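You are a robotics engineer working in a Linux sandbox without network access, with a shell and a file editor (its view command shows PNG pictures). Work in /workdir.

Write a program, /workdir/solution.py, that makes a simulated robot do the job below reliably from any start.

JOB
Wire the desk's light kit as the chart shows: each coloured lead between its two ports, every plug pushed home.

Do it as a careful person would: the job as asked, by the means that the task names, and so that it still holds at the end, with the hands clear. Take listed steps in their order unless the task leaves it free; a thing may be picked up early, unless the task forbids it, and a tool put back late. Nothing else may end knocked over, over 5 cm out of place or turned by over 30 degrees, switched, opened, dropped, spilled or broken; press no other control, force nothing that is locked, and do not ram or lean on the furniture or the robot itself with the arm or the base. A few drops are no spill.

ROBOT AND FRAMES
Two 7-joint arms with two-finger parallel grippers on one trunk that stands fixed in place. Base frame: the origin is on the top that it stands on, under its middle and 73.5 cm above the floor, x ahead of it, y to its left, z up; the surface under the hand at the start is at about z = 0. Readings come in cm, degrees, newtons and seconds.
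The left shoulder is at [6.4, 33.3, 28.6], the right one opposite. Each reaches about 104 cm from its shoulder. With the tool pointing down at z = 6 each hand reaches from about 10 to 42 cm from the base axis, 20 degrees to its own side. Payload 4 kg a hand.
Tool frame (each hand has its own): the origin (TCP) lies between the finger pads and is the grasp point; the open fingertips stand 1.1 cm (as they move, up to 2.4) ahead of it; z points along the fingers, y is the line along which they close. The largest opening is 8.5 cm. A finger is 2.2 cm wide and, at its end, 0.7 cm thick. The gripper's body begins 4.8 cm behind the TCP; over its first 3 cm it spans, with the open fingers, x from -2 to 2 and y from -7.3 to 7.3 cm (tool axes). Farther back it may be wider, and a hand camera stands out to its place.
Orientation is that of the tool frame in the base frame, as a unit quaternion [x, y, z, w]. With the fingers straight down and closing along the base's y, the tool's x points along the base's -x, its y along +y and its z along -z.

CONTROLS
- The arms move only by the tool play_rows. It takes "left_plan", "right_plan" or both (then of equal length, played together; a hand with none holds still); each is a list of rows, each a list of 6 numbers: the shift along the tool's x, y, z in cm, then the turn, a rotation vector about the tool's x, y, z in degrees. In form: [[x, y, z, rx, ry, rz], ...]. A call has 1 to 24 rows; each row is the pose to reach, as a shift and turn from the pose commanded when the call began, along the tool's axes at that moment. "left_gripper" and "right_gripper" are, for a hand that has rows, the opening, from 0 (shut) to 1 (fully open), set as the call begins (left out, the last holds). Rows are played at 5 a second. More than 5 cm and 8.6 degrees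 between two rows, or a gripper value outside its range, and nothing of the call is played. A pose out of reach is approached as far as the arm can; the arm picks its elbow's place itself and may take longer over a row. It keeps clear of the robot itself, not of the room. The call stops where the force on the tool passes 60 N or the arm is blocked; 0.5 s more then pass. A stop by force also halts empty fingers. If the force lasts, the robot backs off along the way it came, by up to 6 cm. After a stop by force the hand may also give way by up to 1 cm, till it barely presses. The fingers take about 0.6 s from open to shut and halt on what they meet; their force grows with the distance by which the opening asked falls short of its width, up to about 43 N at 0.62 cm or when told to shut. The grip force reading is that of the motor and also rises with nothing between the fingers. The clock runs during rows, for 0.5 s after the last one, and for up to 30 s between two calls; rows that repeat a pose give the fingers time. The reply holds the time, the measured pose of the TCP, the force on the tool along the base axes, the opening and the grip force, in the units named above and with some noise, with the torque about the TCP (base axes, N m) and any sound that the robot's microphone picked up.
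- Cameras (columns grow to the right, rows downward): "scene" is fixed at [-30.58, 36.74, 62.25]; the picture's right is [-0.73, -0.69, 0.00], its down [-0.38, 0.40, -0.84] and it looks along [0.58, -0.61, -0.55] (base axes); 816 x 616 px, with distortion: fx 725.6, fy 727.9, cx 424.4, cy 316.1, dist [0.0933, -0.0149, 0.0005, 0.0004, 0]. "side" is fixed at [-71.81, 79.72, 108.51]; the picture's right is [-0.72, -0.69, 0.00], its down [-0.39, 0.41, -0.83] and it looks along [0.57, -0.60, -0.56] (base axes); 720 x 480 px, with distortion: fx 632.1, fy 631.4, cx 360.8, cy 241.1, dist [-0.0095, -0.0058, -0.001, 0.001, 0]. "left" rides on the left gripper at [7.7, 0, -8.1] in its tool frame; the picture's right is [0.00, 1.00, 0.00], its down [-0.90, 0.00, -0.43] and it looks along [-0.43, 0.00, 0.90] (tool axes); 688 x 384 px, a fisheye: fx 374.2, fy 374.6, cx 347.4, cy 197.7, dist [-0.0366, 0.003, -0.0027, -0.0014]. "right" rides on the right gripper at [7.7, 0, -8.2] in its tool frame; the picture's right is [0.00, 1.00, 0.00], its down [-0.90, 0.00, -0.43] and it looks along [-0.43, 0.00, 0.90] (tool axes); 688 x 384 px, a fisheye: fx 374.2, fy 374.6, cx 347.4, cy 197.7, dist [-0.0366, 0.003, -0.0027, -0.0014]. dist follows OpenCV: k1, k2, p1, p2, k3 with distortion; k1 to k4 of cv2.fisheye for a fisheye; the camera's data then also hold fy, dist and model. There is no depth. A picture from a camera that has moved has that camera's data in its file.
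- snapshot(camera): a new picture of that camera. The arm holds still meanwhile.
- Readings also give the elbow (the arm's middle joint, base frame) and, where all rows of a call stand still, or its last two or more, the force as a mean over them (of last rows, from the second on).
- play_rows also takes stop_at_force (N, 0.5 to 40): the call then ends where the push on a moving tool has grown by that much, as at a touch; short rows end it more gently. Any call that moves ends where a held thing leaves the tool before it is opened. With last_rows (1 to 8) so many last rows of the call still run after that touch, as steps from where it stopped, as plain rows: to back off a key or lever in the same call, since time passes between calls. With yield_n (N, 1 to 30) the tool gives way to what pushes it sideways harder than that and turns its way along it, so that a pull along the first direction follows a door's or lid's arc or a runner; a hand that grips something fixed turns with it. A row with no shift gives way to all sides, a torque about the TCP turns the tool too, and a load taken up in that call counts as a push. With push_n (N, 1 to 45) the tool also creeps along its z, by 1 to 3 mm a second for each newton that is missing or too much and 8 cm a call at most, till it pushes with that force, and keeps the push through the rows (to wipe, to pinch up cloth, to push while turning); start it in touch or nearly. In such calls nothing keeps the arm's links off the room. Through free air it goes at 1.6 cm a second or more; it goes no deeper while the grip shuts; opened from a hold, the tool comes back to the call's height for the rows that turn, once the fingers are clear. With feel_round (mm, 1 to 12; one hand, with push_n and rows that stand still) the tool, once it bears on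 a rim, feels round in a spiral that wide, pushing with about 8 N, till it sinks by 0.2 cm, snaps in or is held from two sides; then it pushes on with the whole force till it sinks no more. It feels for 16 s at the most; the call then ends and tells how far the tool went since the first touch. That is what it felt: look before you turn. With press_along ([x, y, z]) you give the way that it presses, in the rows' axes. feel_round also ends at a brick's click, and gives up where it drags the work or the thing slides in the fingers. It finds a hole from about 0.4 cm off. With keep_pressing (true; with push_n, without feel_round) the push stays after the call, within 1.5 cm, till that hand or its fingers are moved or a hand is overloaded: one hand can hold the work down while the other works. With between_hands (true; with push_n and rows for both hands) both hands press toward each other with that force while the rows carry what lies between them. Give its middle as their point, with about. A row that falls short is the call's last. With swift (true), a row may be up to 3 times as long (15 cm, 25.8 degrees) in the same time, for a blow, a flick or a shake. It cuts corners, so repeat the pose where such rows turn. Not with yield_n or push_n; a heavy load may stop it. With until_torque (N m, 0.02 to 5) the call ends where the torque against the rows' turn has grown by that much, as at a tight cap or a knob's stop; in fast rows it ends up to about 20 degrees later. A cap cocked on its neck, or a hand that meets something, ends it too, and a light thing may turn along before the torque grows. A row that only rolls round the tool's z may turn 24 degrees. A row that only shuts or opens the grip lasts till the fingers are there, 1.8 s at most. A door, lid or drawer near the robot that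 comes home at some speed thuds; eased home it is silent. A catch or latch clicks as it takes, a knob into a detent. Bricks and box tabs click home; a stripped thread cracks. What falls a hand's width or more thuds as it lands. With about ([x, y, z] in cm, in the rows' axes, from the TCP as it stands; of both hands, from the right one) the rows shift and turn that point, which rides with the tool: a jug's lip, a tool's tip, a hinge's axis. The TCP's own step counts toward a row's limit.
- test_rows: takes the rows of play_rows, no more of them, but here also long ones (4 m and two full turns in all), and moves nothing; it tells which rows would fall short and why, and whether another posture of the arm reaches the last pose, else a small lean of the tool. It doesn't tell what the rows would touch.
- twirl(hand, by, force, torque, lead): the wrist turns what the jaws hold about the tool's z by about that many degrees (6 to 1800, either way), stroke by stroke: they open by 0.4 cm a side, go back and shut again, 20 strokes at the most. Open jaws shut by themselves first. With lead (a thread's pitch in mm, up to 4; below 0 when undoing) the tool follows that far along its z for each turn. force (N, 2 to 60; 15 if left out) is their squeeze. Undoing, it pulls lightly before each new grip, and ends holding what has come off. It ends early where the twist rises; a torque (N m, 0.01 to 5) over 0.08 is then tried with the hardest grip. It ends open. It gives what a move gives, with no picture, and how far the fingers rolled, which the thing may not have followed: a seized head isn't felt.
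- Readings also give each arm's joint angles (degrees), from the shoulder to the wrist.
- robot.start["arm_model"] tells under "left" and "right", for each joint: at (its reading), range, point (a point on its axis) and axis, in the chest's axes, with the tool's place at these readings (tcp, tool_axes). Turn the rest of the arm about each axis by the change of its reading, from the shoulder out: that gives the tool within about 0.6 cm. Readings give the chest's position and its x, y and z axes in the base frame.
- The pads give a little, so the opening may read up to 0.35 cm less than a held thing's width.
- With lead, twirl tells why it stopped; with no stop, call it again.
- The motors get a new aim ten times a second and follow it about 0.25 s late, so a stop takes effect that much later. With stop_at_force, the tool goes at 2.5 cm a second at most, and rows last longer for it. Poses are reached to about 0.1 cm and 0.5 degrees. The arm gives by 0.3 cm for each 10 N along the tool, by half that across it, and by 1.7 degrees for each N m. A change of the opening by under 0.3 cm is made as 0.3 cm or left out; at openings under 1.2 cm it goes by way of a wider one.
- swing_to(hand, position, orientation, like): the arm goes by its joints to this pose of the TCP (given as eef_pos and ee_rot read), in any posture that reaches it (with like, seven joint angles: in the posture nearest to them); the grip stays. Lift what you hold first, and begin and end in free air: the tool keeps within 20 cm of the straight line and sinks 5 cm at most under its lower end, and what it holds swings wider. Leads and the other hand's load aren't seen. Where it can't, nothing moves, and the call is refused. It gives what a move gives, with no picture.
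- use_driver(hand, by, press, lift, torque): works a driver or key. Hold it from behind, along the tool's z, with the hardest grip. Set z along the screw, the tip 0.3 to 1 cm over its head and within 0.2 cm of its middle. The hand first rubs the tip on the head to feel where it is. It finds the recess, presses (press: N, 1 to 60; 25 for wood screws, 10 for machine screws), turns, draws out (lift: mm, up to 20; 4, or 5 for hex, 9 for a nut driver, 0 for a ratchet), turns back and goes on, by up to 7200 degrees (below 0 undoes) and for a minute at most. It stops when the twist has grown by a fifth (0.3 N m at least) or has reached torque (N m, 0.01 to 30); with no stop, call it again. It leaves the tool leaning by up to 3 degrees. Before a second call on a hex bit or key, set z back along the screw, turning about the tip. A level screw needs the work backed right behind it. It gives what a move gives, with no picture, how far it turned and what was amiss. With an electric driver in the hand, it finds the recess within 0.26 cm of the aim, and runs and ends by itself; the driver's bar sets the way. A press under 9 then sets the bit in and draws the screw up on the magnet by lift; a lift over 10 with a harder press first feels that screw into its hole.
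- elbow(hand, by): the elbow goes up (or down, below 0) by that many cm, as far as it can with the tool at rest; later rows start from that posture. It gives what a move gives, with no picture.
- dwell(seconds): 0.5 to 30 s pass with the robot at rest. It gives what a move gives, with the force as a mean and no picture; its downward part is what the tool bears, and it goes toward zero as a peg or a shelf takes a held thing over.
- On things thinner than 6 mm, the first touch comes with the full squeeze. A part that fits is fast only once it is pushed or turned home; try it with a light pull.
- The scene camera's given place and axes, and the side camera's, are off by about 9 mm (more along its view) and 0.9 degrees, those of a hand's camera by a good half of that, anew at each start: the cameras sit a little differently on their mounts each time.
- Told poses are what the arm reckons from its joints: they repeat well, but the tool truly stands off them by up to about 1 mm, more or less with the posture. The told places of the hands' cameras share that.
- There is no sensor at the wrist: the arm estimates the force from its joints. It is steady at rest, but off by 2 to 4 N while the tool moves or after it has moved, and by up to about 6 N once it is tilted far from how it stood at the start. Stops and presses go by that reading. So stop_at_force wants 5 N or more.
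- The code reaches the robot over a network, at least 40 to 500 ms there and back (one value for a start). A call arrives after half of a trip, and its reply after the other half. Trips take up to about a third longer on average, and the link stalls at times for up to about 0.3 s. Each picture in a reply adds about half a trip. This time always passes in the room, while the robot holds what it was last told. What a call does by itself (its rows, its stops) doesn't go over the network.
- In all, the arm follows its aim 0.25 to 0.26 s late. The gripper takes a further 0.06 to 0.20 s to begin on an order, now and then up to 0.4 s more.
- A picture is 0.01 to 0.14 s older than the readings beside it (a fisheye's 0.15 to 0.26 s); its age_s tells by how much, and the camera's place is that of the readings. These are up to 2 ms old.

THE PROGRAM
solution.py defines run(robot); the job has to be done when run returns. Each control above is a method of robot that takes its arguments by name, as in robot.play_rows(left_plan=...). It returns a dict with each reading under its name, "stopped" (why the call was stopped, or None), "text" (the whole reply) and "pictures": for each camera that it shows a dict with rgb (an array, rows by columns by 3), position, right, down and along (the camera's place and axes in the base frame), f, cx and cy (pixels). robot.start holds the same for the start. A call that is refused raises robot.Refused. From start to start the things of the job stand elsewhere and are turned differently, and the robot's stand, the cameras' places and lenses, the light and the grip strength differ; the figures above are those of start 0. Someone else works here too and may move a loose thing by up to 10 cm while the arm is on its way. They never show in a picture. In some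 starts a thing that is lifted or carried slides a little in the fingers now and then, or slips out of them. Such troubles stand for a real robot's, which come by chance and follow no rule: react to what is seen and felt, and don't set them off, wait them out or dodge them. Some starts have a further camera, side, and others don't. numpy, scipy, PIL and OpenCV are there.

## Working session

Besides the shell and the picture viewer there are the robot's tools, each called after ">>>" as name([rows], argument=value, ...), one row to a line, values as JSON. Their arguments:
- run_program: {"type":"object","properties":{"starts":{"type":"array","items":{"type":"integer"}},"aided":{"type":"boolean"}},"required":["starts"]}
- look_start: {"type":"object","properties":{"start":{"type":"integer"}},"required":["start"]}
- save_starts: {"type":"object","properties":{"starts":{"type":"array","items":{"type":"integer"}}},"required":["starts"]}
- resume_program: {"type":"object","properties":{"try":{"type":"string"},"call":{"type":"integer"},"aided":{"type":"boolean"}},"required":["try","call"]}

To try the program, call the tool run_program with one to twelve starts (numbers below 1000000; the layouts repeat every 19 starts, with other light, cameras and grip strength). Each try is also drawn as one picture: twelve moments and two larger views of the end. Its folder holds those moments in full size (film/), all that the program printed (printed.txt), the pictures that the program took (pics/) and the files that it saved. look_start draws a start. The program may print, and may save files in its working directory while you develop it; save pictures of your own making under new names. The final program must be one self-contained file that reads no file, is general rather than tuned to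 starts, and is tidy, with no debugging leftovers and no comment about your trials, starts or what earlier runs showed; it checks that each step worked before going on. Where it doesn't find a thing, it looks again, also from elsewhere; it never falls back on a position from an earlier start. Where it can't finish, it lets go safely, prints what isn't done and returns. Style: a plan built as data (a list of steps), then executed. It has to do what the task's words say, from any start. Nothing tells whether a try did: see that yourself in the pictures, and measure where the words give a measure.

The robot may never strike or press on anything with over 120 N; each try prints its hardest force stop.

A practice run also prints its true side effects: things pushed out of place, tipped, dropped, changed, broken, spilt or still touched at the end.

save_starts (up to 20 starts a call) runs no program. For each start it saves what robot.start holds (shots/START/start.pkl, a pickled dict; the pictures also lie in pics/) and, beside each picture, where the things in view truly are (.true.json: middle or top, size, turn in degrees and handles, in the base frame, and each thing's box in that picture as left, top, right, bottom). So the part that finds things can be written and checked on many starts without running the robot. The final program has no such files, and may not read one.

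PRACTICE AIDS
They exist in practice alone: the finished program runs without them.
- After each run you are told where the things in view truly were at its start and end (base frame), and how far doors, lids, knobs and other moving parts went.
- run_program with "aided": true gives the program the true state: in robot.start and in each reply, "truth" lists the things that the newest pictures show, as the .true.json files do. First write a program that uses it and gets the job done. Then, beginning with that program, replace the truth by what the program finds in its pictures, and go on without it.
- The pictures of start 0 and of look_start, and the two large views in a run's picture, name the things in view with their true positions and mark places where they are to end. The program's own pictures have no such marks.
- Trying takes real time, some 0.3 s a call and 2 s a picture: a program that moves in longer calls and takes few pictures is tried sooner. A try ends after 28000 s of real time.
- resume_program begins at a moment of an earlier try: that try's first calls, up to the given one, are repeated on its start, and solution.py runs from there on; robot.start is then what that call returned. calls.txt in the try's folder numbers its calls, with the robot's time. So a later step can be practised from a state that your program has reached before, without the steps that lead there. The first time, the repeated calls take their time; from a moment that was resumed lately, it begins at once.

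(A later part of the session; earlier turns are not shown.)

```bash
cd /workdir && cat src/a_head.py src/b_arm.py
```

```text
from collections import Counter
from dataclasses import dataclass, field, replace
from functools import cache, cached_property
from itertools import product

import numpy as np
import cv2
from scipy import ndimage
from scipy.optimize import least_squares
from scipy.spatial.transform import Rotation as Rot

UP = np.array([0.0, 0.0, 1.0])


def unit(v):
    v = np.asarray(v, float)
    return v / np.maximum(np.linalg.norm(v, axis=-1, keepdims=True), 1e-9)


def turn(yaw=0.0, pitch=0.0, roll=0.0):
    """Frame whose x points along yaw, nose raised by pitch, rolled about that x (degrees)."""
    return Rot.from_euler("ZYX", [yaw, -pitch, roll], degrees=True).as_matrix()


def tool_down(yaw=0.0, lean=0.0, roll=0.0):
    """Tool axes with the fingers down, the camera facing along yaw, the tips leaning forward."""
    return turn(yaw, 0, roll) @ turn(0, lean) @ np.diag([-1.0, 1.0, -1.0])


# ---------------------------------------------------------------- the arms

HOVER = 9.0  # how far back from a grasp the hand stops to look

# Balls (x, y, z, radius) that wrap the hand and wrist, in the tool frame, and the mast, in the base frame.
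HAND_BALLS = np.array([[0, 0, -1, 1.7], [0, 4.2, -6, 2.2], [0, -4.2, -6, 2.2], [0, 0, -10.5, 4.0],
                       [7.9, 0, -9.0, 2.4], [-6.5, 0, -11, 2.2], [6, 2.4, -17, 2.8], [6, -2.4, -17, 2.8],
                       [0, 0, -17, 4.0], [0, 0, -24, 4.0], [0, 0, -31, 4.8]])
MAST_BALLS = np.array([[0, 0, 3, 4.8], [0, 0, 7.5, 4.5], [4, 0, 10, 3.3], [-5, 0, 10, 4]]
                      + [[(12 - z) * 0.18, 0, z, 2.4] for z in range(15, 80, 5)] + [[-12, 0, 88, 9]])


def gaps(a, b):
    """Smallest gap between two batches of balls."""
    d = np.linalg.norm(a[..., :, None, :3] - b[..., None, :, :3], axis=-1)
    return (d - a[..., :, None, 3] - b[..., None, :, 3]).min((-1, -2))


def hand_balls(p, R):
    """The balls round the hand for a batch of tool poses."""
    centres = p[:, None] + HAND_BALLS[:, :3] @ R.transpose(0, 2, 1)
    return with_radius(centres, HAND_BALLS[:, 3])


def with_radius(points, radius):
    return np.concatenate([points, np.broadcast_to(radius, points.shape[:-1])[..., None]], -1)


class Chain:
    """Kinematics of one arm, for batches of joint angles in degrees."""

    def __init__(self, start, side):
        model = start["arm_model"][side]
        origin, axes = np.array(start["chest position"]), np.array(start["chest axes"]).T
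        self.at = np.array(model["at"])
        self.low, self.high = np.array(model["range"]).T
        self.points = np.array(model["point"]) @ axes.T + origin
        self.axes = unit(np.array(model["axis"]) @ axes.T)
        self.tcp = axes @ model["tcp"] + origin
        self.tool = axes @ np.array(model["tool_axes"]).T
        self.wrist = np.linalg.norm(self.tcp - self.points[5])
        self.skew = np.array([np.cross(np.eye(3), a) for a in self.axes])
        self.skew2 = self.skew @ self.skew

    def forward(self, q):
        angle = np.radians(q - self.at)[:, :, None, None]
        steps = np.eye(3) + np.sin(angle) * self.skew + (1 - np.cos(angle)) * self.skew2
        R, shift = np.tile(np.eye(3), (len(q), 1, 1)), 0.0
        points, axes = np.empty((2, len(q), 7, 3))
        for i in range(7):
            points[:, i], axes[:, i] = R @ self.points[i] + shift, R @ self.axes[i]
            R = R @ steps[:, i]
            shift = points[:, i] - R @ self.points[i]
        return R @ self.tcp + shift, R @ self.tool, points, axes

    def solve(self, q, p, R, rounds):
        """Damped least squares towards the poses; joints near their ends are eased away from them."""
        for k in range(rounds + 1):
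            here, facing, points, axes = self.forward(q)
            twist = Rot.from_matrix(R @ facing.transpose(0, 2, 1)).as_rotvec()
            error = np.c_[p - here, 20 * twist]
            if k == rounds:
                return q, np.linalg.norm(error, axis=1)
            Jt = np.concatenate([np.cross(axes, here[:, None] - points), 20 * axes], 2)
            J = Jt.transpose(0, 2, 1)
            ease = np.maximum(0, self.low + 20 - q) - np.maximum(0, q - self.high + 20)
            ease = np.radians(ease) * [0.4, 0.4, 0.4, 0, 0.4, 0.4, 0.4] * (k < rounds - 2)
            rest = error[..., None] - J @ ease[..., None]
            step = (Jt @ np.linalg.solve(J @ Jt + 0.5 * np.eye(6), rest))[..., 0] + ease
            step /= np.maximum(1, np.abs(step).max(1) / 0.4)[:, None]
            q = np.clip(q + np.degrees(step), self.low, self.high)

    def balls(self, q):
        """Balls round the hand, the forearm and the upper arm with its column."""
        p, R, points, _ = self.forward(q)

        def line(i, j, ts):
            return points[:, None, i] + np.array(ts)[:, None] * (points[:, None, j] - points[:, None, i])

        forearm = with_radius(line(3, 5, [0.2, 0.4, 0.6, 0.8]), 4.4)
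        upper = with_radius(line(1, 3, np.linspace(0, 1, 7)), [6, 5.5, 5, 4.5, 5, 5.5, 6])
        column = with_radius(line(0, 1, [-1, -0.5, 0, 0.5]), 4.8)
        return hand_balls(p, R), forearm, upper, column

    def strain(self, q, others):
        """How awkward the postures are (0 is easy, 100 and more impossible) among the other balls."""
        hand, forearm, upper, column = self.balls(q)
        room = np.minimum(gaps(np.concatenate([hand, forearm, upper], 1), others),
                          gaps(hand, np.concatenate([upper[:, :4], column], 1)))
        spare = np.minimum(q - self.low, self.high - q) * [1, 1, 1, 3, 1, 1, 1]
        elbow = upper[:, -1, 2]
        return (np.maximum(0, 1 - spare / 25) ** 2).sum(1) * 12 + np.maximum(0, 4 - room) ** 2 * 0.8 \
            + np.maximum(0, 62 - elbow) ** 2 * 0.01 + np.maximum(0, 10 - q[:, 5]) * 0.1 \
            + 100 * ((room < 0.3) | (elbow < 32) | (spare.min(1) < 1.5))

    def seeds(self, p):
        """Elbow-up guesses for a tool near p: the elbow to either side, the wrist rolled either way."""
        bearing = np.degrees(np.arctan2(p[1] - self.points[0, 1], p[0] - self.points[0, 0]))
        sense = np.sign(self.axes[0, 2])
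        return np.array([[sense * (bearing + side), 25, -sense * side * 1.2, 100, 0, 60, roll]
                         for side in (-60, -25, 25, 60) for roll in (-100, 0, 100)], float)

    def postures(self, paths, others, now):
        """For paths of poses: the easiest joint angles to start each with, coming from now, and the strain on its way."""
        p, R = (np.array([[pose[part] for pose in path] for path in paths]) for part in (0, 1))
        q = np.array([np.vstack([self.seeds(start), now]) for start in p[:, 0]])
        count = q.shape[1]
        p, R, q = np.repeat(p, count, 0), np.repeat(R, count, 0), q.reshape(-1, 7)
        strains = []
        for k in range(p.shape[1]):
            q, miss = self.solve(q, p[:, k], R[:, k], 10 if k else 30)
            first = first if k else q
            strains.append(self.strain(q, others) + 100 * (miss > 0.1))
        strain = (np.max(strains, 0) + np.mean(strains, 0) + 0.015 * abs(first - now).max(1)).reshape(-1, count)
        return first.reshape(-1, count, 7)[np.arange(len(paths)), strain.argmin(1)], strain.min(1)


class Hand:
    """One arm of the robot: keeps its last readings and the pose that it was told to hold."""

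    def __init__(self, robot, side):
        self.robot, self.side, self.chain = robot, side, Chain(robot.start, side)
        self.outward = 1 if side == "left" else -1
        self.mount, self.mat_colours, self.board, self.clicked = np.zeros(6), np.zeros((0, 3)), None, False
        self.note(robot.start)
        self.aim = self.pose
        self.base = self.chain.points[0] * [1, 1, 0]
        self.rest = self.base + [20, 22 * self.outward, 36], tool_down(180)
        self.rest_joints = self.chain.postures([[self.rest]], MAST_BALLS, self.joints)[0][0]
        self.rest_balls = np.vstack([balls[0] for balls in self.chain.balls(self.rest_joints[None])]) + [0, 0, 0, 1.2]
        self.obstacles = MAST_BALLS

    def note(self, reply):
        read = {k[len(self.side) + 1:]: v for k, v in reply.items() if k.startswith(self.side + "_")}
        self.pose = np.array(read["eef_pos"], float), Rot.from_quat(read["ee_rot"]).as_matrix()
        self.joints = np.array(read["joint angles"], float)
        self.width, self.force = read["width"], np.array(read["ft_force"], float)
        self.clicked = self.clicked or "snap" in str(reply.get("heard"))
        self.reply = reply

    def ease(self, p, R):
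        """A quick test of a batch of poses: how many centimetres they are from being out of reach or in the way."""
        span = np.linalg.norm(p - R[..., 2] * self.chain.wrist - self.chain.points[1], axis=-1)
        return np.minimum.reduce([span - 25.2, 72.8 - span, gaps(hand_balls(p, R), self.obstacles) - 0.3])

    def ease_from_above(self, p, R):
        """The same for grasps, with the poses from which the hand looks at them."""
        return np.minimum(self.ease(p, R), self.ease(p - HOVER * R[:, :, 2], R))

    def look(self):
        reply = self.robot.snapshot(camera=self.side)
        dump(self, reply)
        view = View(reply["pictures"][self.side], self.pose, self.width, self.mount, self.mat_colours)
        self.mat_colours = view.mat_colours
        return view

    def row(self, p, R):
        at, facing = self.aim
        return np.r_[facing.T @ (p - at), Rot.from_matrix(facing.T @ R).as_rotvec(degrees=True)].tolist()

    def play(self, poses, grip=None, **options):
        """Plays up to 24 poses as rows. True if nothing stopped them."""
        options[self.side + "_plan"] = [self.row(*pose) for pose in poses]
        if grip is not None:
            options[self.side + "_gripper"] = float(np.clip(grip / 8.5, 0, 1))
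        self.note(self.robot.play_rows(**options))
        log('      play', self.side, len(poses), grip, poses[-1][0], self.pose[0], 'F', self.reply[self.side + '_ft_force'], 'w', self.width, self.reply.get('heard'), (self.reply['stopped'] or '')[:150], self.reply['clock'])
        whole = not self.reply["stopped"] and "out of reach" not in self.reply["text"]
        self.aim = poses[-1] if whole else self.pose
        return whole

    def move(self, *corners, step=4.0, settle=1, grip=None, **options):
        """Goes in straight lines through the corner poses. True if it arrived."""
        poses = spread([self.aim, *corners], step, 8.0)
        poses += poses[-1:] * settle
        return all(self.play(poses[i:i + 24], grip, **options) for i in range(0, len(poses), 24))

    def grip(self, opening):
        self.play([self.aim] * 3, opening)

    def raised(self, p, height):
        """A point that is lower than the height, lifted to it and drawn in so that it stays in reach."""
        inward = (self.base + [24, 0, 0] - p) * max(0.0, 1 - 57 / np.linalg.norm((p - self.base)[:2]))
        return p if p[2] > height - 0.5 else np.r_[(p + inward)[:2], height]

    def glide(self, p):
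        """Goes straight to a point without turning, if the arm can. True if it arrived."""
        pose = p, self.aim[1]
        return np.allclose(p, self.aim[0]) or (self.can_follow(pose) and self.move(pose))

    def can_follow(self, *corners):
        poses = spread([self.aim, *corners], 60.0, 60.0)
        answer = self.robot.test_rows(**{self.side + "_plan": [self.row(*pose) for pose in poses]})
        log('      test', answer['text'][:300]) if "fall short" in answer["text"] else 0
        return "fall short" not in answer["text"]

    def swing_is_clear(self, start, end):
        """Whether the hand stays over the things on the desk, and before its charts, between two postures."""
        x, _, z, radius = self.chain.balls(np.linspace(start, end, 25))[0].reshape(-1, 4).T
        return np.all(z - radius > np.where(x + radius > (self.board.x + 10.5 if self.board else 38), 29, 9.5))

    def travel(self, p, R, like=None):
        """Goes through free air to a pose, in an easy posture or the one given. True if it arrived."""
        if like is None:
            (like,), (strain,) = self.chain.postures([[(p, R)]], self.obstacles, self.joints)
            if strain >= 100:
                return False
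        for height in (0, 22, 30, 38):
            ends = np.array([self.raised(self.aim[0], height), self.raised(p, height)])
            q, miss = self.chain.solve(np.array([self.joints, like]), ends, np.array([self.aim[1], R]), 12)
            if miss.max() < 0.3 and self.swing_is_clear(*q) and self.glide(ends[0]) and self.swing(ends[1], R, q[1]):
                return self.glide(p)
        return self.can_follow((p, R)) and self.move((p, R))

    def swing(self, p, R, like):
        try:
            self.note(self.robot.swing_to(hand=self.side, position=p.tolist(), like=like.tolist(),
                                          orientation=Rot.from_matrix(R).as_quat().tolist()))
        except self.robot.Refused as refusal:
            log('      refused', refusal)
            return False
        log('      swing', self.side, p, self.pose[0] - p, like.round(), self.joints.round(), self.reply['stopped'], self.reply['clock'])
        arrived = np.linalg.norm(self.pose[0] - p) < 0.5
        self.aim = (p, R) if arrived else self.pose
        return arrived


def spread(corners, step, angle):
    """Poses along straight lines through the corners, at most step cm and angle degrees apart."""
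    poses = []
    for (p0, R0), (p1, R1) in zip(corners, corners[1:]):
        twist = Rot.from_matrix(R0.T @ R1).as_rotvec(degrees=True)
        n = int(max(np.linalg.norm(np.subtract(p1, p0)) / step, np.linalg.norm(twist) / angle)) + 1
        poses += [(p0 + np.subtract(p1, p0) * t, R0 @ Rot.from_rotvec(twist * t, degrees=True).as_matrix())
                  for t in np.arange(1, n + 1) / n]
    return poses
```

```bash
cd /workdir && cat src/c_view.py src/e_board.py; cat t16.py; cat sm.py; cat dev.py
```

```text
# ---------------------------------------------------------------- pictures

CAMERA_PLACE, CAMERA_AXES = [7.7, 0, -8.15], np.array([[0, 1, 0], [-0.9, 0, -0.43], [-0.43, 0, 0.9]]).T


def fingertip(width):
    """How far the fingertips stand ahead of the TCP at this opening."""
    return np.sqrt(5.75 ** 2 - (width / 2 - 0.57) ** 2) - 3.32


def finger_boxes(width):
    """Low and high corners of boxes round the finger on the tool's +y side, from its pad to the gripper's body."""
    side, tip = width / 2, fingertip(width)
    return np.array([[[-1.1, side, tip - 3.8], [1.1, side + 0.8, tip]],
                     [[-0.8, side + 0.7, tip - 4.6], [0.8, side + 1.5, tip - 0.9]],
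                     [[-1.95, side + 0.1, -7.5], [1.95, side + 1.4, tip - 3.85]],
                     [[-1.35, side + 0.1, -7.5], [1.35, side + 3.2, tip - 4.5]],
                     [[-1.35, 1.0, -7.5], [1.35, side * 0.6 + 4.6, tip - 5.6]],
                     [[-2.0, 1.0, -12.0], [2.0, 7.3, -4.8]]])


def corners(low, high):
    return np.array([[x, y, z] for x in (low[0], high[0]) for y in (low[1], high[1]) for z in (low[2], high[2])])


def fill(image, pixels, value):
    """Paints the convex hull of the pixel positions."""
    hull = cv2.convexHull(np.clip(np.round(pixels * 16), -1e5, 1e5).astype(np.int32))
    cv2.fillConvexPoly(image, hull, value, shift=4)


class View:
    """A hand camera's picture, with the tool's pose, the camera's mount error and the colours that it saw on the mat."""

    def __init__(self, picture, tool, width, mount, mat_colours):
        self.picture, self.tool, self.width = picture, tool, width
        self.rgb = picture["rgb"].astype(np.float32)
        told = np.array([picture["right"], picture["down"], picture["along"]], float).T
        self.told = np.array(picture["position"], float), Rot.from_matrix(told).as_matrix()
        self.focal = np.array([picture["f"], picture["fy"]])
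        self.middle = np.array([picture["cx"], picture["cy"]])
        self.remount(mount)
        mat = grid(np.zeros(3), [1, 0, 0], np.arange(12, 26), [0, 1, 0], np.arange(-40, 10))
        self.mat_colours = np.vstack([mat_colours, self.at(self.rgb, mat)[self.at(self.open_sight, mat) > 0.99]])

    def remount(self, mount):
        p, R = self.told
        self.p, self.R = p + R @ mount[:3], R @ Rot.from_rotvec(mount[3:], degrees=True).as_matrix()

    def stretch(self, angle):
        return np.polyval([*self.picture["dist"][::-1], 1.0], angle * angle)

    def pixels(self, points):
        q = (np.asarray(points, float) - self.p) @ self.R
        r = np.maximum(np.hypot(q[..., 0], q[..., 1]), 1e-9)
        angle = np.minimum(np.arctan2(r, q[..., 2]), 1.3)
        return self.middle + self.focal * q[..., :2] * (angle * self.stretch(angle) / r)[..., None]

    def at(self, image, points, outside=0.0):
        """Values of an image of this picture's size at a 2-d array of points in the room."""
        return cv2.remap(image, self.pixels(points).astype(np.float32), None, cv2.INTER_LINEAR,
                         borderMode=cv2.BORDER_CONSTANT, borderValue=(outside,) * 3)

    @cached_property
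    def open_sight(self):
        """1 where the gripper does not hide the room."""
        image = np.ones(self.rgb.shape[:2], np.float32)
        for low, high in finger_boxes(self.width):
            for mirror in ([1, 1, 1], [1, -1, 1]):
                points = corners(np.maximum(low, [-9, 0, -7]), high) * mirror
                fill(image, self.pixels(self.tool[0] + points @ self.tool[1].T), 0.0)
        return cv2.erode(image, np.ones((3, 3)))

    @cached_property
    def shades(self):
        """For each pixel, how much it looks like each kind of plastic, judged against the green mat."""
        rgb = cv2.GaussianBlur(self.rgb, (0, 0), 0.6)
        rgb = rgb / np.median(self.mat_colours, 0)
        mat = (rgb.max(2) < 1.07 * rgb.min(2)) & (rgb.min(2) > 0.4)
        r, g, b = (rgb / (np.median(rgb[mat], 0) if mat.any() else 1)).astype(np.float32).transpose(2, 0, 1)
        found = {"red": (r - g) / (r + g + 0.16) / 0.3,
                 "yellow": np.minimum((g - b) / (g + b + 0.16) / 0.2, (r - b) / (r + b + 0.16) / 0.26),
                 "blue": np.minimum((b - r) / (b + r + 0.16) / 0.28, (b - g) / (b + g + 0.16) / 0.2)}
        found = {name: np.clip(image * 1.7 - 0.7, 0, 1) for name, image in found.items()}
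        found["yellow"] *= 1 - found["red"]
        found["coloured"] = np.maximum.reduce(list(found.values()))
        plain = 1 - cv2.dilate(found["coloured"], np.ones((3, 3)))
        around = cv2.morphologyEx(cv2.GaussianBlur(np.minimum(g, 1.1), (0, 0), 2), cv2.MORPH_CLOSE, np.ones((41, 41)))
        found["dark"] = np.clip((0.82 - np.maximum.reduce([r, g, b]) / (around + 0.01)) / 0.3, 0, 1) * plain
        grey = cv2.GaussianBlur(((r + b) / 2 - g) / (g + 0.03), (0, 0), 0.8)
        found["black"] = np.clip(grey / 0.07 - 0.15, 0, 1) * plain
        return found


def grid(origin, row_axis, rows, column_axis, columns):
    """Points of a plane: origin + rows along one axis + columns along another."""
    return origin + np.multiply.outer(rows, row_axis)[:, None] + np.multiply.outer(columns, column_axis)[None]


def peak(score):
    """Row, column (between cells) and height of the highest point of a score map."""
    i, j = np.unravel_index(np.argmax(score), score.shape)
    if not (0 < i < score.shape[0] - 1 and 0 < j < score.shape[1] - 1):
        return float(i), float(j), -1.0

    def vertex(a, b, c):
        return 0.5 * (a - c) / min(a - 2 * b + c, -1e-9)

    return i + vertex(*score[i - 1:i + 2, j]), j + vertex(*score[i, j - 1:j + 2]), float(score[i, j])


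# ---------------------------------------------------------------- the kit's board

# Each port's place along the board (to the left of DIMMER A) and how it looks.
PORTS = {"PAD": (27.0, "slot"), "POWER USB": (18.25, "framed slot"), "POWER 12 V": (12.25, "ring"),
         "DIMMER IN": (4.5, "hole"), "DIMMER A": (0.0, "hole"), "DIMMER B": (-4.5, "hole"),
         "SPOT": (-11.0, "hole"), "STRIP": (-17.15, "hole")}
PORT_HEIGHT = 3.7


@dataclass
class Board:
    """The board's frame: the origin on the table under DIMMER A, x into the ports, y to the left."""
    x: float
    y: float
    yaw: float

    @cached_property
    def axes(self):
        return turn(self.yaw)

    def world(self, points):
        return np.asarray(points, float) @ self.axes.T + [self.x, self.y, 0]

    def local(self, points):
        return (np.asarray(points, float) - [self.x, self.y, 0]) @ self.axes

    def port(self, name):
        return self.world([0, PORTS[name][0], PORT_HEIGHT])


@cache
def port_template(look, cell, blur):
    half = 1.05 if "slot" in look else 0.7
    z, y = np.meshgrid(*[np.arange(-round(h / cell), round(h / cell) + 1) * cell for h in (0.62, half)],
                       indexing="ij")
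    outside = np.maximum(abs(y) - 0.66, abs(z) - 0.3) if "slot" in look else np.hypot(y, z) - 0.34
    shade = np.exp(-((outside - 0.06) / 0.06) ** 2) if look in ("ring", "framed slot") \
        else np.clip(outside / cell + 0.5, 0, 1)
    return cv2.GaussianBlur(shade.astype(np.float32), (0, 0), blur / cell)


def port_scores(view, look, centre, along, reach, cell):
    """How well a port of this look matches at each cell within reach (up, along) of a point on the port faces."""
    template = port_template(look, cell, round(0.0022 * np.linalg.norm(centre - view.p) + 0.01, 2))
    rows, columns = [np.arange(-n, n + 1) * cell for n in np.array(template.shape) // 2 + np.round(np.divide(reach, cell))]
    patch = view.at(view.rgb.mean(2), grid(centre, UP, rows, along, columns))
    return np.nan_to_num(cv2.matchTemplate(patch, template, cv2.TM_CCOEFF_NORMED), posinf=0, neginf=0)


def find_board(view):
    """The board's rough frame, from the row of ports that matches best anywhere in front of the robot."""
    cell, best = 0.08, (0.45, None)
    for x in np.arange(view.p[0] + 6, view.p[0] + 26, 0.5):
        centre = np.array([x, view.p[1], PORT_HEIGHT])
        scores = {look: cv2.dilate(port_scores(view, look, centre, [0, 1, 0], (1.8, 56), cell), np.ones((7, 9)))
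                  for look in {look for _, look in PORTS.values()}}
        total = np.mean([np.roll(scores[look], -round(y / cell), 1) for y, look in PORTS.values()], 0)
        i, j = np.unravel_index(np.argmax(total), total.shape)
        if total[i, j] > best[0]:
            best = total[i, j], centre + cell * np.array([0, j - total.shape[1] // 2, i - total.shape[0] // 2])
    log('find_board', best)
    return None if best[1] is None else Board(best[1][0], best[1][1], 0.0)


def sight_ports(view, board, reach):
    """The ports that are seen within reach of where they should be: places on the board, and pixels."""
    cell, places, pixels = 0.04, [], []
    for name, (y, look) in PORTS.items():
        scores = port_scores(view, look, board.port(name), board.axes[:, 1], (reach, reach), cell)
        i, j, score = peak(scores)
        seen = board.world(np.array([0, y, PORT_HEIGHT]) + cell * np.array([0, j - len(scores) // 2, i - len(scores) // 2]))
        if score > 0.7 and view.at(view.open_sight, seen[None, None]) > 0.99:
            places.append([0, y, PORT_HEIGHT])
            pixels.append(view.pixels(seen))
    return np.reshape(places, (-1, 3)), np.reshape(pixels, (-1, 2))


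def adjust(views, owners, board):
    """Fits the ports in the views, which were taken by hand 0 or 1 as owners tells.

    Unknown are the board's frame, each camera's mount error, and how far each arm stands off its told poses, on the
    whole and at each view. Gives for each hand the mount error and the board's frame, or None if it fits badly.
    """
    likely = np.r_[10, 10, 5, np.tile([0.45] * 6 + [0.06] * 2, 2), [0.03] * 3 * len(views)]

    def fitted(x, k):
        own = x[3 + 8 * k:11 + 8 * k]
        return own[:6], Board(board.x + x[0] + own[6], board.y + x[1] + own[7], board.yaw + x[2])

    def misses(x):
        for view, k, shift, (places, pixels) in zip(views, owners, x[19:].reshape(-1, 3), sightings):
            mount, frame = fitted(x, k)
            view.remount(mount)
            yield view.pixels(frame.world(places) + shift) - pixels

    def softened(x):
        miss = np.vstack(list(misses(x))).ravel() / 0.5
        return np.r_[miss / (1 + (miss / 2) ** 2) ** 0.25, x / likely]

    x = np.zeros(len(likely))
    for reach in (2.0, 1.0, 0.4):
        sightings = []
        for view, k in zip(views, owners):
            view.remount(fitted(x, k)[0])
            sightings.append(sight_ports(view, fitted(x, k)[1], reach))
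        x = least_squares(softened, x, x_scale=likely, ftol=1e-4).x
    off = [np.linalg.norm(miss, axis=1) for miss in misses(x)]
    good = [[(miss < 1.2).sum() for miss, owner in zip(off, owners) if owner == k] for k in (0, 1)]
    log('adjust', good, [len(o) for o in off], np.median(np.concatenate(off)), *[(fitted(x, k)[0], np.array([*vars(fitted(x, k)[1]).values()])) for k in (0, 1)], abs(x[19:]).max())
    return [fitted(x, k) if sum(good[k]) >= 12 and np.count_nonzero(good[k]) >= 3 else None for k in (0, 1)]
from dev import *
import dev
class Rb: start=pickle.load(open('shots/0/start.pkl','rb'))
def replay(run,idx,quiet=True):
    S=shots(run);J=Job(Rb);J.calibrated=J.hands
    for h in J.hands: h.board=Board(*[s for s in S[:max(idx)+1] if s['side']==h.side and s['board']][-1]['board'])
    for h in J.hands:
        if h.side==S[idx[0]]['side']: J.hand=h;h.joints=S[idx[-1]]['q']
        else: h.joints=h.rest_joints
    V=[mk(S[k]) for k in idx];l=dev.log
    if quiet: dev.log=lambda *a:0
    J.leads={c:find_lead(V,J.hand.board,c,J.plugged(V,c)) for c in WIRING};dev.log=l
    for L in J.leads.values():
        for p in L.plugs: p.home=bool(p.port)
    f={c:L for c,L in J.leads.items() if L.plugs}
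    J.under={c:{o for o in f if o!=c and lies_under(V,f[c],f[o])} for c in f}
    return J,V,S
if __name__=='__main__':
    run=sys.argv[1];idx=list(map(int,sys.argv[2].split(',')))
    J,V,S=replay(run,idx,len(sys.argv)<4);t=time.time()
    w=Planner(J.hands,J.hand,J.leads,J.under,Counter(),[]).choose();print(time.time()-t,J.under)
    for c in w[:3]: print('->',c.plug.colour,c.port,c.hand.side,c.grasp[0],c.grasp[1][:,2],c.goal[0],c.cord_point,round(c.cost,1),c.opening,c.roll,c.posture.round(),c.outcome)
    ims=[]
    for v in V:
        im=overlay(v,J.leads.values(),2)
        if w:
            for (p,R),col in((w[0].grasp,(0,255,0)),(w[0].goal,(0,255,255))):
                for sg in(1,-1):
                    q=p+np.array([[-1.1,sg*w[0].opening/2,2.4],[1.1,sg*w[0].opening/2,2.4]])@R.T
                    cv2.polylines(im,[np.round(v.pixels(q)*2).astype(np.int32)],False,col,2)
        ims.append(im)
    tile(ims,1)
import sys,re,glob
for d in sorted(glob.glob(f'/workdir/runs/{sys.argv[1]}*')):
    L=open(d+'/log.txt').read().splitlines();print('==',d.split('/')[-1]);cur=''
    for l in L:
        t=l.strip()
        if t.startswith('adjust'): print('  ',re.sub(r'np.int64|array|[() ]+',' ',t[t.index('] 0.')+1:]).replace('  ',' '))
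        elif t.startswith('CARRY'):
            if cur: print(cur)
            m=re.match(r'CARRY (\w+) (.*?) (left|right) (\[.*?\]) (\S+) grasp (\[.*?\]) (\[.*?\]) (\w+) goal (\[.*?\]) (None|\[.*?\]) (\S+) (\S+) (\S+)',t).groups()
            f=lambda s:','.join('%.0f'%float(x) for x in s.strip('[]').split()[:2])
            z=abs(float(m[6].strip('[]').split()[2]))
            cur=f" {m[0][:3]} {m[1] if m[1]!='None' else 'SHIFT'+('' if m[9]=='None' else ' cord '+f(m[9]))+'>'+f(m[8])} {m[2][0]} {f(m[3])},{m[4]} {m[7][0]}{'' if z>.999 else '~'} o{m[11]}"+(f' r{m[12]}' if float(m[12]) else '')
        elif t.startswith('aim ['):
            v=[float(x) for x in re.findall(r'-?\d+\.?\d*',t)]
            if max(abs(v[0]),abs(v[1]))>.3 or v[4]<.88 or abs(v[3])>3: cur+=f' |aim {v[0]},{v[1]},{v[3]} q{v[4]}'
        elif t.startswith('tilt'):
            v=[float(x) for x in re.findall(r'-?\d+\.?\d*',t)]
            if abs(v[0])>=4: cur+=f' |tilt {v[0]} q{v[-1]}'
        elif t.startswith('test'): cur+=' |REFUSED'
        elif t.startswith('aim cord'): cur+=' |c'+t[8:14]
        elif t.startswith('held'):
            v=[float(x) for x in re.findall(r'-?\d+\.?\d*',t)]
            if abs(v[0])>.2 or abs(v[2])>.12 or abs(v[4])>2.5 or v[6]<.85: cur+=f' |held x{v[0]} z{v[2]} p{v[4]} q{v[6]}'
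        elif t.startswith(('touch','felt','pushed')):
            v=[float(x) for x in re.findall(r'-?\d+\.?\d*',t)];cur+=f' |{t[0]}{v[0]}'+(f'({v[2]},{v[3]})' if t[0]!='t' and max(abs(v[2]),abs(v[3]))>.14 else '')+(' NOCLICK' if 'False' in t else '')
        elif t.startswith(('SETBACK','Traceback')): cur+=' !!'+t[8:]
    print(cur)
import pickle,sys,os,glob,time
def log(*a): print(*a)
def dump(*a,**k): pass
for f in sorted(glob.glob('/workdir/src/[a-w]_*.py')): exec(compile(open(f).read(),f,'exec'))
np.set_printoptions(suppress=True,precision=2,linewidth=220)
def shots(run):
    d=f'/workdir/runs/{run}/'
    if os.path.exists(d+'shots.pkl'): return pickle.load(open(d+'shots.pkl','rb'))
    S=[];f=open(d+'shots.stream','rb')
    while True:
        try: s=pickle.load(f)
        except Exception: return S
        s['pic']['rgb']=cv2.imdecode(s['pic']['rgb'],1);S.append(s)
def mk(s,m=None): return View(s['pic'],s['pose'],s['width'],s.get('mount',np.zeros(6)) if m is None else m,s.get('mat',np.array([[160,182,160.]])))
def u8(a): return np.clip(a,0,255).astype(np.uint8)
def tile(ims,cols,name='v/a.png'):
    ims=[u8(i) if i.ndim==3 else np.dstack([u8(i)]*3) for i in ims]
    h=max(i.shape[0] for i in ims);w=max(i.shape[1] for i in ims)
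    ims=[np.pad(i,((0,h-i.shape[0]+2),(0,w-i.shape[1]+2),(0,0))) for i in ims]
    while len(ims)%cols: ims.append(ims[0]*0)
    cv2.imwrite('/workdir/'+name,np.vstack([np.hstack(ims[k:k+cols]) for k in range(0,len(ims),cols)])[:,:,::-1])
def things(t): return t['things'] if isinstance(t,dict) else (t or [])
def overlay(v,leads,sc=1):
    im=cv2.resize(u8(v.rgb),None,fx=sc,fy=sc,interpolation=cv2.INTER_CUBIC)
    def P(p): return (v.pixels(p)+.5)*sc-.5
    for L in leads:
        for p in L.plugs:
            for part in plug_parts(p.colour)[:3]:
                cv2.polylines(im,[cv2.convexHull(np.round(P(p.world(part))*16).astype(np.int32))],True,(255,0,255),1,cv2.LINE_AA,4)
        for q in (P(L.cord) if len(L.cord) else []): cv2.circle(im,tuple(np.round(q*16).astype(int).tolist()),24,(255,255,255),-1,cv2.LINE_AA,4)
    return im
```

```bash
cd /workdir && cat src/f_leads.py
```

```text
# ---------------------------------------------------------------- plugs and cords

CORD_LENGTH = 21
SEATED = 1.48  # from a port's face to the middle of a plug that is home
TIP = 2.4  # from a plug's middle to the end of its metal tip, and to the end of its boot


def half_body(colour):
    return np.array([1.3, 0.85, 0.6] if colour == "black" else [1.4, 0.7, 0.7])


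@cache
def plug_parts(colour):
    """Corner points of a plug's body, boot and metal tip, and of the room in which its cord may leave."""
    def ring(x, radius):
        return [[x, radius * np.cos(a), radius * np.sin(a)] for a in np.arange(12) * np.pi / 6]

    if colour == "black":
        low, high, tip = [-1.33, -0.8, -0.6], [1.28, 0.8, 0.6], corners([1.2, -0.6, -0.22], [2.27, 0.6, 0.22])
    else:
        low, high, tip = [-1.37, -0.7, -0.68], [1.46, 0.7, 0.68], np.array(ring(1.46, 0.27) + ring(TIP, 0.27))
    core = corners(np.add(low, 0.28), np.subtract(high, 0.28))
    rounding = unit(np.indices((3, 3, 3)).reshape(3, -1).T - 1)
    return ((core[:, None] + 0.28 * rounding).reshape(-1, 3), np.array(ring(-1.35, 0.46) + ring(-TIP, 0.27)),
            tip, np.array(ring(-2.3, 0.5) + ring(-4.0, 1.2)))


@dataclass(eq=False)
class Plug:
    """A plug's middle and axes (x towards its tip), the port that it sits in, if any, and whether it is home there."""
    colour: str
    centre: np.ndarray
    axes: np.ndarray
    port: str = None
    quality: float = 1.0
    home: bool = False

    @property
    def yaw(self):
        return np.degrees(np.arctan2(self.axes[1, 0], self.axes[0, 0]))

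    def world(self, points):
        return self.centre + np.asarray(points, float) @ self.axes.T

    def moved(self, change):
        """The plug shifted along and turned about (degrees) its own axes."""
        return replace(self, centre=self.world(change[:3]),
                       axes=self.axes @ Rot.from_rotvec(change[3:], degrees=True).as_matrix())


@dataclass
class Lead:
    """A lead's two plugs (none if it was not found) and its cord, as points from the first one's boot on."""
    colour: str
    plugs: list = field(default_factory=list)
    cord: np.ndarray = field(default_factory=lambda: np.zeros((0, 3)))


def evidence(view, board, shade, points):
    """How much the points look like the shade, and how much that counts: not where other things cover them."""
    seen = view.at(view.shades[shade], points)
    weight = view.at(view.open_sight, points) * np.clip(1 - view.at(view.shades["coloured"], points) + seen, 0, 1)
    eye, ray = board.local(view.p), (points - view.p) @ board.axes
    for height, edge in ((0, -0.7), (1.8, -0.7), (6.1, -0.1)):
        crossing = eye + ray * (height - eye[2]) / np.minimum(ray[..., 2:], -1e-3)
        weight *= (crossing[..., 0] < edge) | (abs(crossing[..., 1] - 3) > 30)
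    return seen, weight


class Patch:
    """A view's surroundings of a plug, on a plane that is square to the line of sight."""
    CELL, CELLS, FINER = 0.06, 132, 3

    def __init__(self, view, board, plug):
        self.eye, self.range = view.p, np.linalg.norm(plug.centre - view.p)
        along = unit(plug.centre - view.p)
        right = unit(np.cross(view.R[:, 1], along))
        self.axes = np.array([right, np.cross(along, right), along]).T
        ticks = (np.arange(self.CELLS) - (self.CELLS - 1) / 2) * self.CELL
        points = grid(plug.centre, self.axes[:, 1], ticks, right, ticks)
        self.seen, self.weight = evidence(view, board, plug.colour, points)
        self.dark = view.at(view.shades["dark"], points)

    def draw(self, plug, parts):
        size = self.CELLS * self.FINER
        image = np.zeros((size, size), np.float32)
        for part in parts:
            q = (plug.world(plug_parts(plug.colour)[part]) - self.eye) @ self.axes
            fill(image, q[:, :2] / q[:, 2:] * self.range * self.FINER / self.CELL + (size - 1) / 2, 1.0)
        image = cv2.resize(image, (self.CELLS,) * 2, interpolation=cv2.INTER_AREA)
        return cv2.GaussianBlur(image, (0, 0), 0.7 + self.range / 60)

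    def outline(self, plug):
        """Where the plug's colour should show: a USB tip looks black too, a pin hides what is behind it."""
        if plug.colour == "black":
            return self.draw(plug, (0, 1, 2))
        pin_shows = (self.eye - plug.centre) @ plug.axes[:, 0] > 1.5
        return self.draw(plug, (0, 1)) * (1 - self.draw(plug, (2,)) if pin_shows else 1)

    def focus(self, plug):
        """The weights, narrowed to the plug and a rim round it."""
        return self.weight * cv2.dilate(self.outline(plug), np.ones((19, 19))) * (1 - self.draw(plug, (3,)))


def fit_plug(views, board, plug, freedom, rounds=8):
    """Moves the plug till its outline fits the views; freedom is the likely error of each of its six coordinates."""
    patches = [patch for patch in (Patch(view, board, plug) for view in views) if patch.focus(plug).sum() > 200]
    if not patches:
        return replace(plug, quality=0.0)
    free, change = np.flatnonzero(freedom), np.zeros(6)
    steps, stiffness = np.diag([0.06, 0.06, 0.08, 3, 3, 3])[free], np.diag(4.0 / np.array(freedom)[free] ** 2)
    for _ in range(rounds):
        normal, pull = stiffness.copy(), -stiffness @ change[free]
        for patch in patches:
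            weight = patch.focus(plug.moved(change)).ravel() * min(1.0, (20 / patch.range) ** 2)
            miss = (patch.seen - patch.outline(plug.moved(change))).ravel()
            slopes = np.array([(patch.outline(plug.moved(change + step)) - patch.outline(plug.moved(change - step))).ravel()
                               for step in steps]) / (2 * steps.sum(1))[:, None]
            normal += slopes * weight @ slopes.T
            pull += slopes * weight @ miss
        step = np.linalg.solve(normal, pull)
        change[free] += 1.5 * step
        if np.all(abs(step) < 0.15 * steps.sum(1)):
            break
    plug = plug.moved(change)
    wrong = area = dark = body = shown = 0.0
    for patch in patches:
        weight, outline = patch.focus(plug), patch.outline(plug)
        wrong, area = wrong + (weight * (patch.seen - outline) ** 2).sum(), area + (weight * outline).sum()
        weight = weight * patch.draw(plug, (0,))
        dark, body = dark + (weight * patch.dark).sum(), body + weight.sum()
        shown = max(shown, (patch.weight * outline).sum() / (outline.sum() + 1))
    quality = (1 - wrong / (area + 1)) * min(1.0, 0.4 + shown)
    return replace(plug, quality=quality * (min(1.0, 4 * dark / (body + 1)) if plug.colour == "black" else 1))


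def tilted(views, board, plug):
    """The loose plug with one end raised, if the views agree that it lies so, as it does where its cord rests on something."""
    fit = fit_plug(views, board, plug, [0.4, 0.4, 0.5, 0, 15, 8], 14)
    pitch = np.degrees(np.arcsin(fit.axes[2, 0]))
    log('    tilt', round(pitch, 1), fit.centre - plug.centre, round(fit.quality, 2))
    if abs(pitch) < 5 or fit.quality < 0.8:
        return plug
    pitch -= np.sign(pitch) * max(0.0, 5 - (abs(pitch) - 5) / 3)
    return replace(plug, centre=plug.centre + UP * 1.1 * abs(np.sin(np.radians(pitch))), axes=turn(plug.yaw, pitch))


@cache
def plug_template(colour, yaw, cell):
    """Weights that add up what a plug covers, seen from above, and take off a rim round it."""
    ticks = np.arange(-round(3.3 / cell), round(3.3 / cell) + 1) * cell
    x, y, _ = (grid(np.zeros(3), [1, 0, 0], ticks, [0, 1, 0], ticks) @ turn(yaw)).transpose(2, 0, 1)
    outside = np.minimum(np.maximum(abs(x) - 1.3, abs(y) - half_body(colour)[1]), np.maximum(abs(x + 1.8) - 0.6, abs(y) - 0.33))
    if colour == "black":
        outside = np.minimum(outside, np.maximum(abs(x - 1.8) - 0.6, abs(y) - 0.6))
    inside, rim = outside < -0.03, (outside > 0.35) & (outside < 0.8) & (x > -TIP)
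    return (inside / inside.sum() - rim / rim.sum()).astype(np.float32) / 2


def spot_plugs(views, board, colour, low, high, count):
    """Likely places of loose plugs between two corners of the table, the likeliest first."""
    cell, yaws = 0.15, range(-180, 180, 15)
    points = grid(0.8 * UP, [1, 0, 0], np.arange(low[0], high[0], cell), [0, 1, 0], np.arange(low[1], high[1], cell))
    seen, weight = np.array([evidence(view, board, colour, points) for view in views]).transpose(1, 0, 2, 3)
    weight *= np.array([(np.linalg.norm(points - view.p, axis=2) / 40) ** -3 for view in views]) * 10
    signed = ((2 * seen - 1) * weight).sum(0) / (weight.sum(0) + 0.2)
    scores = np.array([cv2.filter2D(signed, -1, plug_template(colour, yaw, cell)) for yaw in yaws])
    found = []
    while len(found) < count and scores.max() > 0.45:
        k, i, j = np.unravel_index(np.argmax(scores), scores.shape)
        found.append(Plug(colour, points[i, j] * [1, 1, 0] + UP * half_body(colour)[2], turn(yaws[k]), quality=scores[k, i, j]))
        blank = np.arange(k - 7, k + 8) % len(yaws) if colour == "black" else slice(None)
        scores[blank, max(i - 13, 0):i + 14, max(j - 13, 0):j + 14] = 0
    return found


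def trace_cord(views, board, plug, far_plug=None):
    """Follows the cord from the plug's boot in steps of 1 cm. Gives its points and how plainly it was seen."""
    shade = "dark" if plug.colour == "black" else plug.colour
    bends, rises = [a.ravel() for a in np.meshgrid(np.radians(np.arange(-24, 25, 8)), [-0.4, -0.2, 0, 0.2, 0.4])]
    paths, heading = plug.world([[[-TIP, 0, 0]]]), np.radians([plug.yaw + 180])
    gain = plain = np.zeros(1)
    for left in range(CORD_LENGTH - 1, -1, -1):
        parent = np.repeat(np.arange(len(paths)), len(bends))
        bend, rise = np.tile(bends, len(paths)), np.tile(rises, len(paths))
        heading, start = heading[parent] + bend, paths[parent, -1]
        end = start + np.c_[np.cos(heading), np.sin(heading), rise]
        end[:, 2] = np.maximum(end[:, 2], 0.22)
        probes = np.stack([(start + end) / 2, end], 1)
        seen, weight = np.array([evidence(view, board, shade, probes) for view in views]).transpose(1, 0, 2, 3)
        look = (((seen * weight).sum(0) + 0.1) / (weight.sum(0) + 0.2)).mean(1)
        plain = plain[parent] + look
        gain = gain[parent] + look - 1.2 * bend ** 2 - 0.3 * abs(rise) * (end[:, 2] > 0.22) - 0.02 * end[:, 2]
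        rank = gain.copy()
        if far_plug is not None:
            rank -= 1.5 * np.maximum(0, np.linalg.norm(end - far_plug.world([-TIP, 0, 0]), axis=1) - left - 0.7)
        order = np.argsort(-rank)
        _, first = np.unique(np.round(np.c_[end * 4, heading * 5][order]) @ [1e9, 1e6, 1e3, 1], return_index=True)
        keep = order[np.sort(first)[:150]]
        paths = np.concatenate([paths[parent[keep]], end[keep, None]], 1)
        heading, gain, plain = heading[keep], gain[keep], plain[keep]
    return paths[0], plain[0] / CORD_LENGTH


def cord_offset(view, board, colour, point, across):
    """How far the cord lies to the side of a point. None if it is not close by."""
    offsets = np.arange(-1.2, 1.21, 0.05)
    points = grid(point, across, offsets, unit(np.cross(across, UP)), np.linspace(-0.8, 0.8, 9))
    seen, weight = evidence(view, board, "dark" if colour == "black" else colour, points)
    profile = ndimage.gaussian_filter1d((seen * weight).sum(1) / (weight.sum(1) + 1), 3)
    k = np.argmax(profile - 0.15 * abs(offsets))
    return offsets[k] if profile[k] > 0.35 and abs(offsets[k]) < 0.9 else None


def seated_plug(board, colour, port):
    return Plug(colour, board.port(port) - SEATED * board.axes[:, 0], board.axes, port)


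def find_lead(views, board, colour, seated):
    """Looks for the lead's loose plugs and its cord; seated lists its plugs that sit in their ports."""
    rated = []
    if len(seated) < 2:
        for guess in spot_plugs(views, board, colour, (-1, board.y - 48), (board.x + 3, board.y + 50), 8):
            if all(np.linalg.norm((guess.centre - plug.centre)[:2]) > 1.5 for plug in seated):
                plug = fit_plug(views, board, guess, [1, 1, 0, 0, 0, 20], 5)
                plain = trace_cord(views, board, plug)[1] if plug.quality > 0.72 else 0
                log('   cand', colour, plug.centre, round(plug.yaw), np.array([guess.quality, plug.quality, plain]))
                if plain > 0.5:
                    rated.append((plug.quality + plain / 2, plug))
    plugs = seated + [plug for rating, plug in sorted(rated, key=lambda pair: -pair[0]) if rating > 1.17]
    if not plugs:
        return Lead(colour)
    for second in plugs[1:]:
        if 1.3 < np.linalg.norm(second.centre - plugs[0].centre) < CORD_LENGTH + 2 * TIP + 2:
            cord, plain = trace_cord(views, board, plugs[0], second)
            if second.port or (plain > 0.55 and np.linalg.norm(cord[-1] - second.world([-TIP, 0, 0])) < 3):
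                return Lead(colour, [plugs[0], second], cord)
    cord = trace_cord(views, board, plugs[0])[0]
    heading = unit((cord[-1] - cord[-3]) * [1, 1, 0])
    centre = (cord[-1] + (TIP + 0.5) * heading) * [1, 1, 0] + UP * half_body(colour)[2]
    guess = Plug(colour, centre, turn(np.degrees(np.arctan2(heading[1], heading[0]))))
    return Lead(colour, [plugs[0], fit_plug(views, board, guess, [0.7, 0.4, 0, 0, 0, 10])], cord)


def lies_under(views, lead, other):
    """Whether the other lead covers this one's cord somewhere."""
    mine, theirs = (resample(np.vstack([x.plugs[0].centre, x.cord, x.plugs[1].centre]), 0.15) for x in (lead, other))
    apart = np.linalg.norm(mine[:, None, :2] - theirs[None, :, :2], axis=2)
    i, j = np.unravel_index(np.argmin(apart), apart.shape)
    if apart[i, j] > 0.25 or abs(mine[i, 2] - theirs[j, 2]) > 1:
        return apart[i, j] <= 0.25 and mine[i, 2] < theirs[j, 2]

    def gap(colour, line, k):
        shade = "dark" if colour == "black" else colour
        return sum((1 - view.at(view.shades[shade], line[None, max(k - 6, 0):k + 7])).mean() for view in views)

    return gap(lead.colour, mine, i) > gap(other.colour, theirs, j)


def resample(line, step):
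    """Points at even steps along a line of points."""
    length = np.r_[0, np.cumsum(np.linalg.norm(np.diff(line, axis=0), axis=1))]
    at = np.linspace(0, length[-1], int(length[-1] / step) + 2)
    return np.stack([np.interp(at, length, column) for column in line.T], 1)
```

```bash
cd /workdir && python t16.py 014_start129 36,37 2>&1 | tail -20
```

```text
  rank yellow DIMMER A [ 17.6  -19.11   0.7 ] 59 0.97 harm 11.5 way 2.3
  rank blue STRIP [ 25.71 -49.02   0.7 ] -71 0.99 harm 10.5 way None
  rank blue DIMMER B [ 24.79 -24.67   0.7 ] 75 0.98 harm 17.5 way None
2.2758841514587402 {'black': set(), 'red': set(), 'yellow': set(), 'blue': {'yellow'}}
-> blue None left [ 21.05 -36.3    2.58] [ 0.02 -0.17 -0.98] [ 20.04 -37.93   2.73] [ 21.1  -36.71   0.22] 24.2 1.7 0.0 [79. 55.  4. 55. -5. 60.  9.] (array([ 25.51, -26.97,   0.7 ]), 61, np.float64(12.6), np.float64(5.786226882356916))
-> blue None left [ 21.7  -41.25   2.58] [ 0.08 -0.16 -0.98] [ 20.75 -37.1    2.73] [ 21.89 -41.62   0.22] 24.7 1.7 0.0 [ 76.  66. -13.  33.  16.  73. -21.] (array([ 26.06, -21.  ,   0.7 ]), 66, np.float64(12.6), np.float64(5.5))
-> blue None left [ 21.46 -40.27   2.58] [ 0.04 -0.17 -0.98] [ 19.99 -37.15   2.73] [ 21.57 -40.67   0.22] 24.7 1.7 0.0 [77. 62. -3. 40.  4. 68. -4.] (array([ 25.56, -22.28,   0.7 ]), 62, np.float64(12.6), np.float64(5.5))
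```

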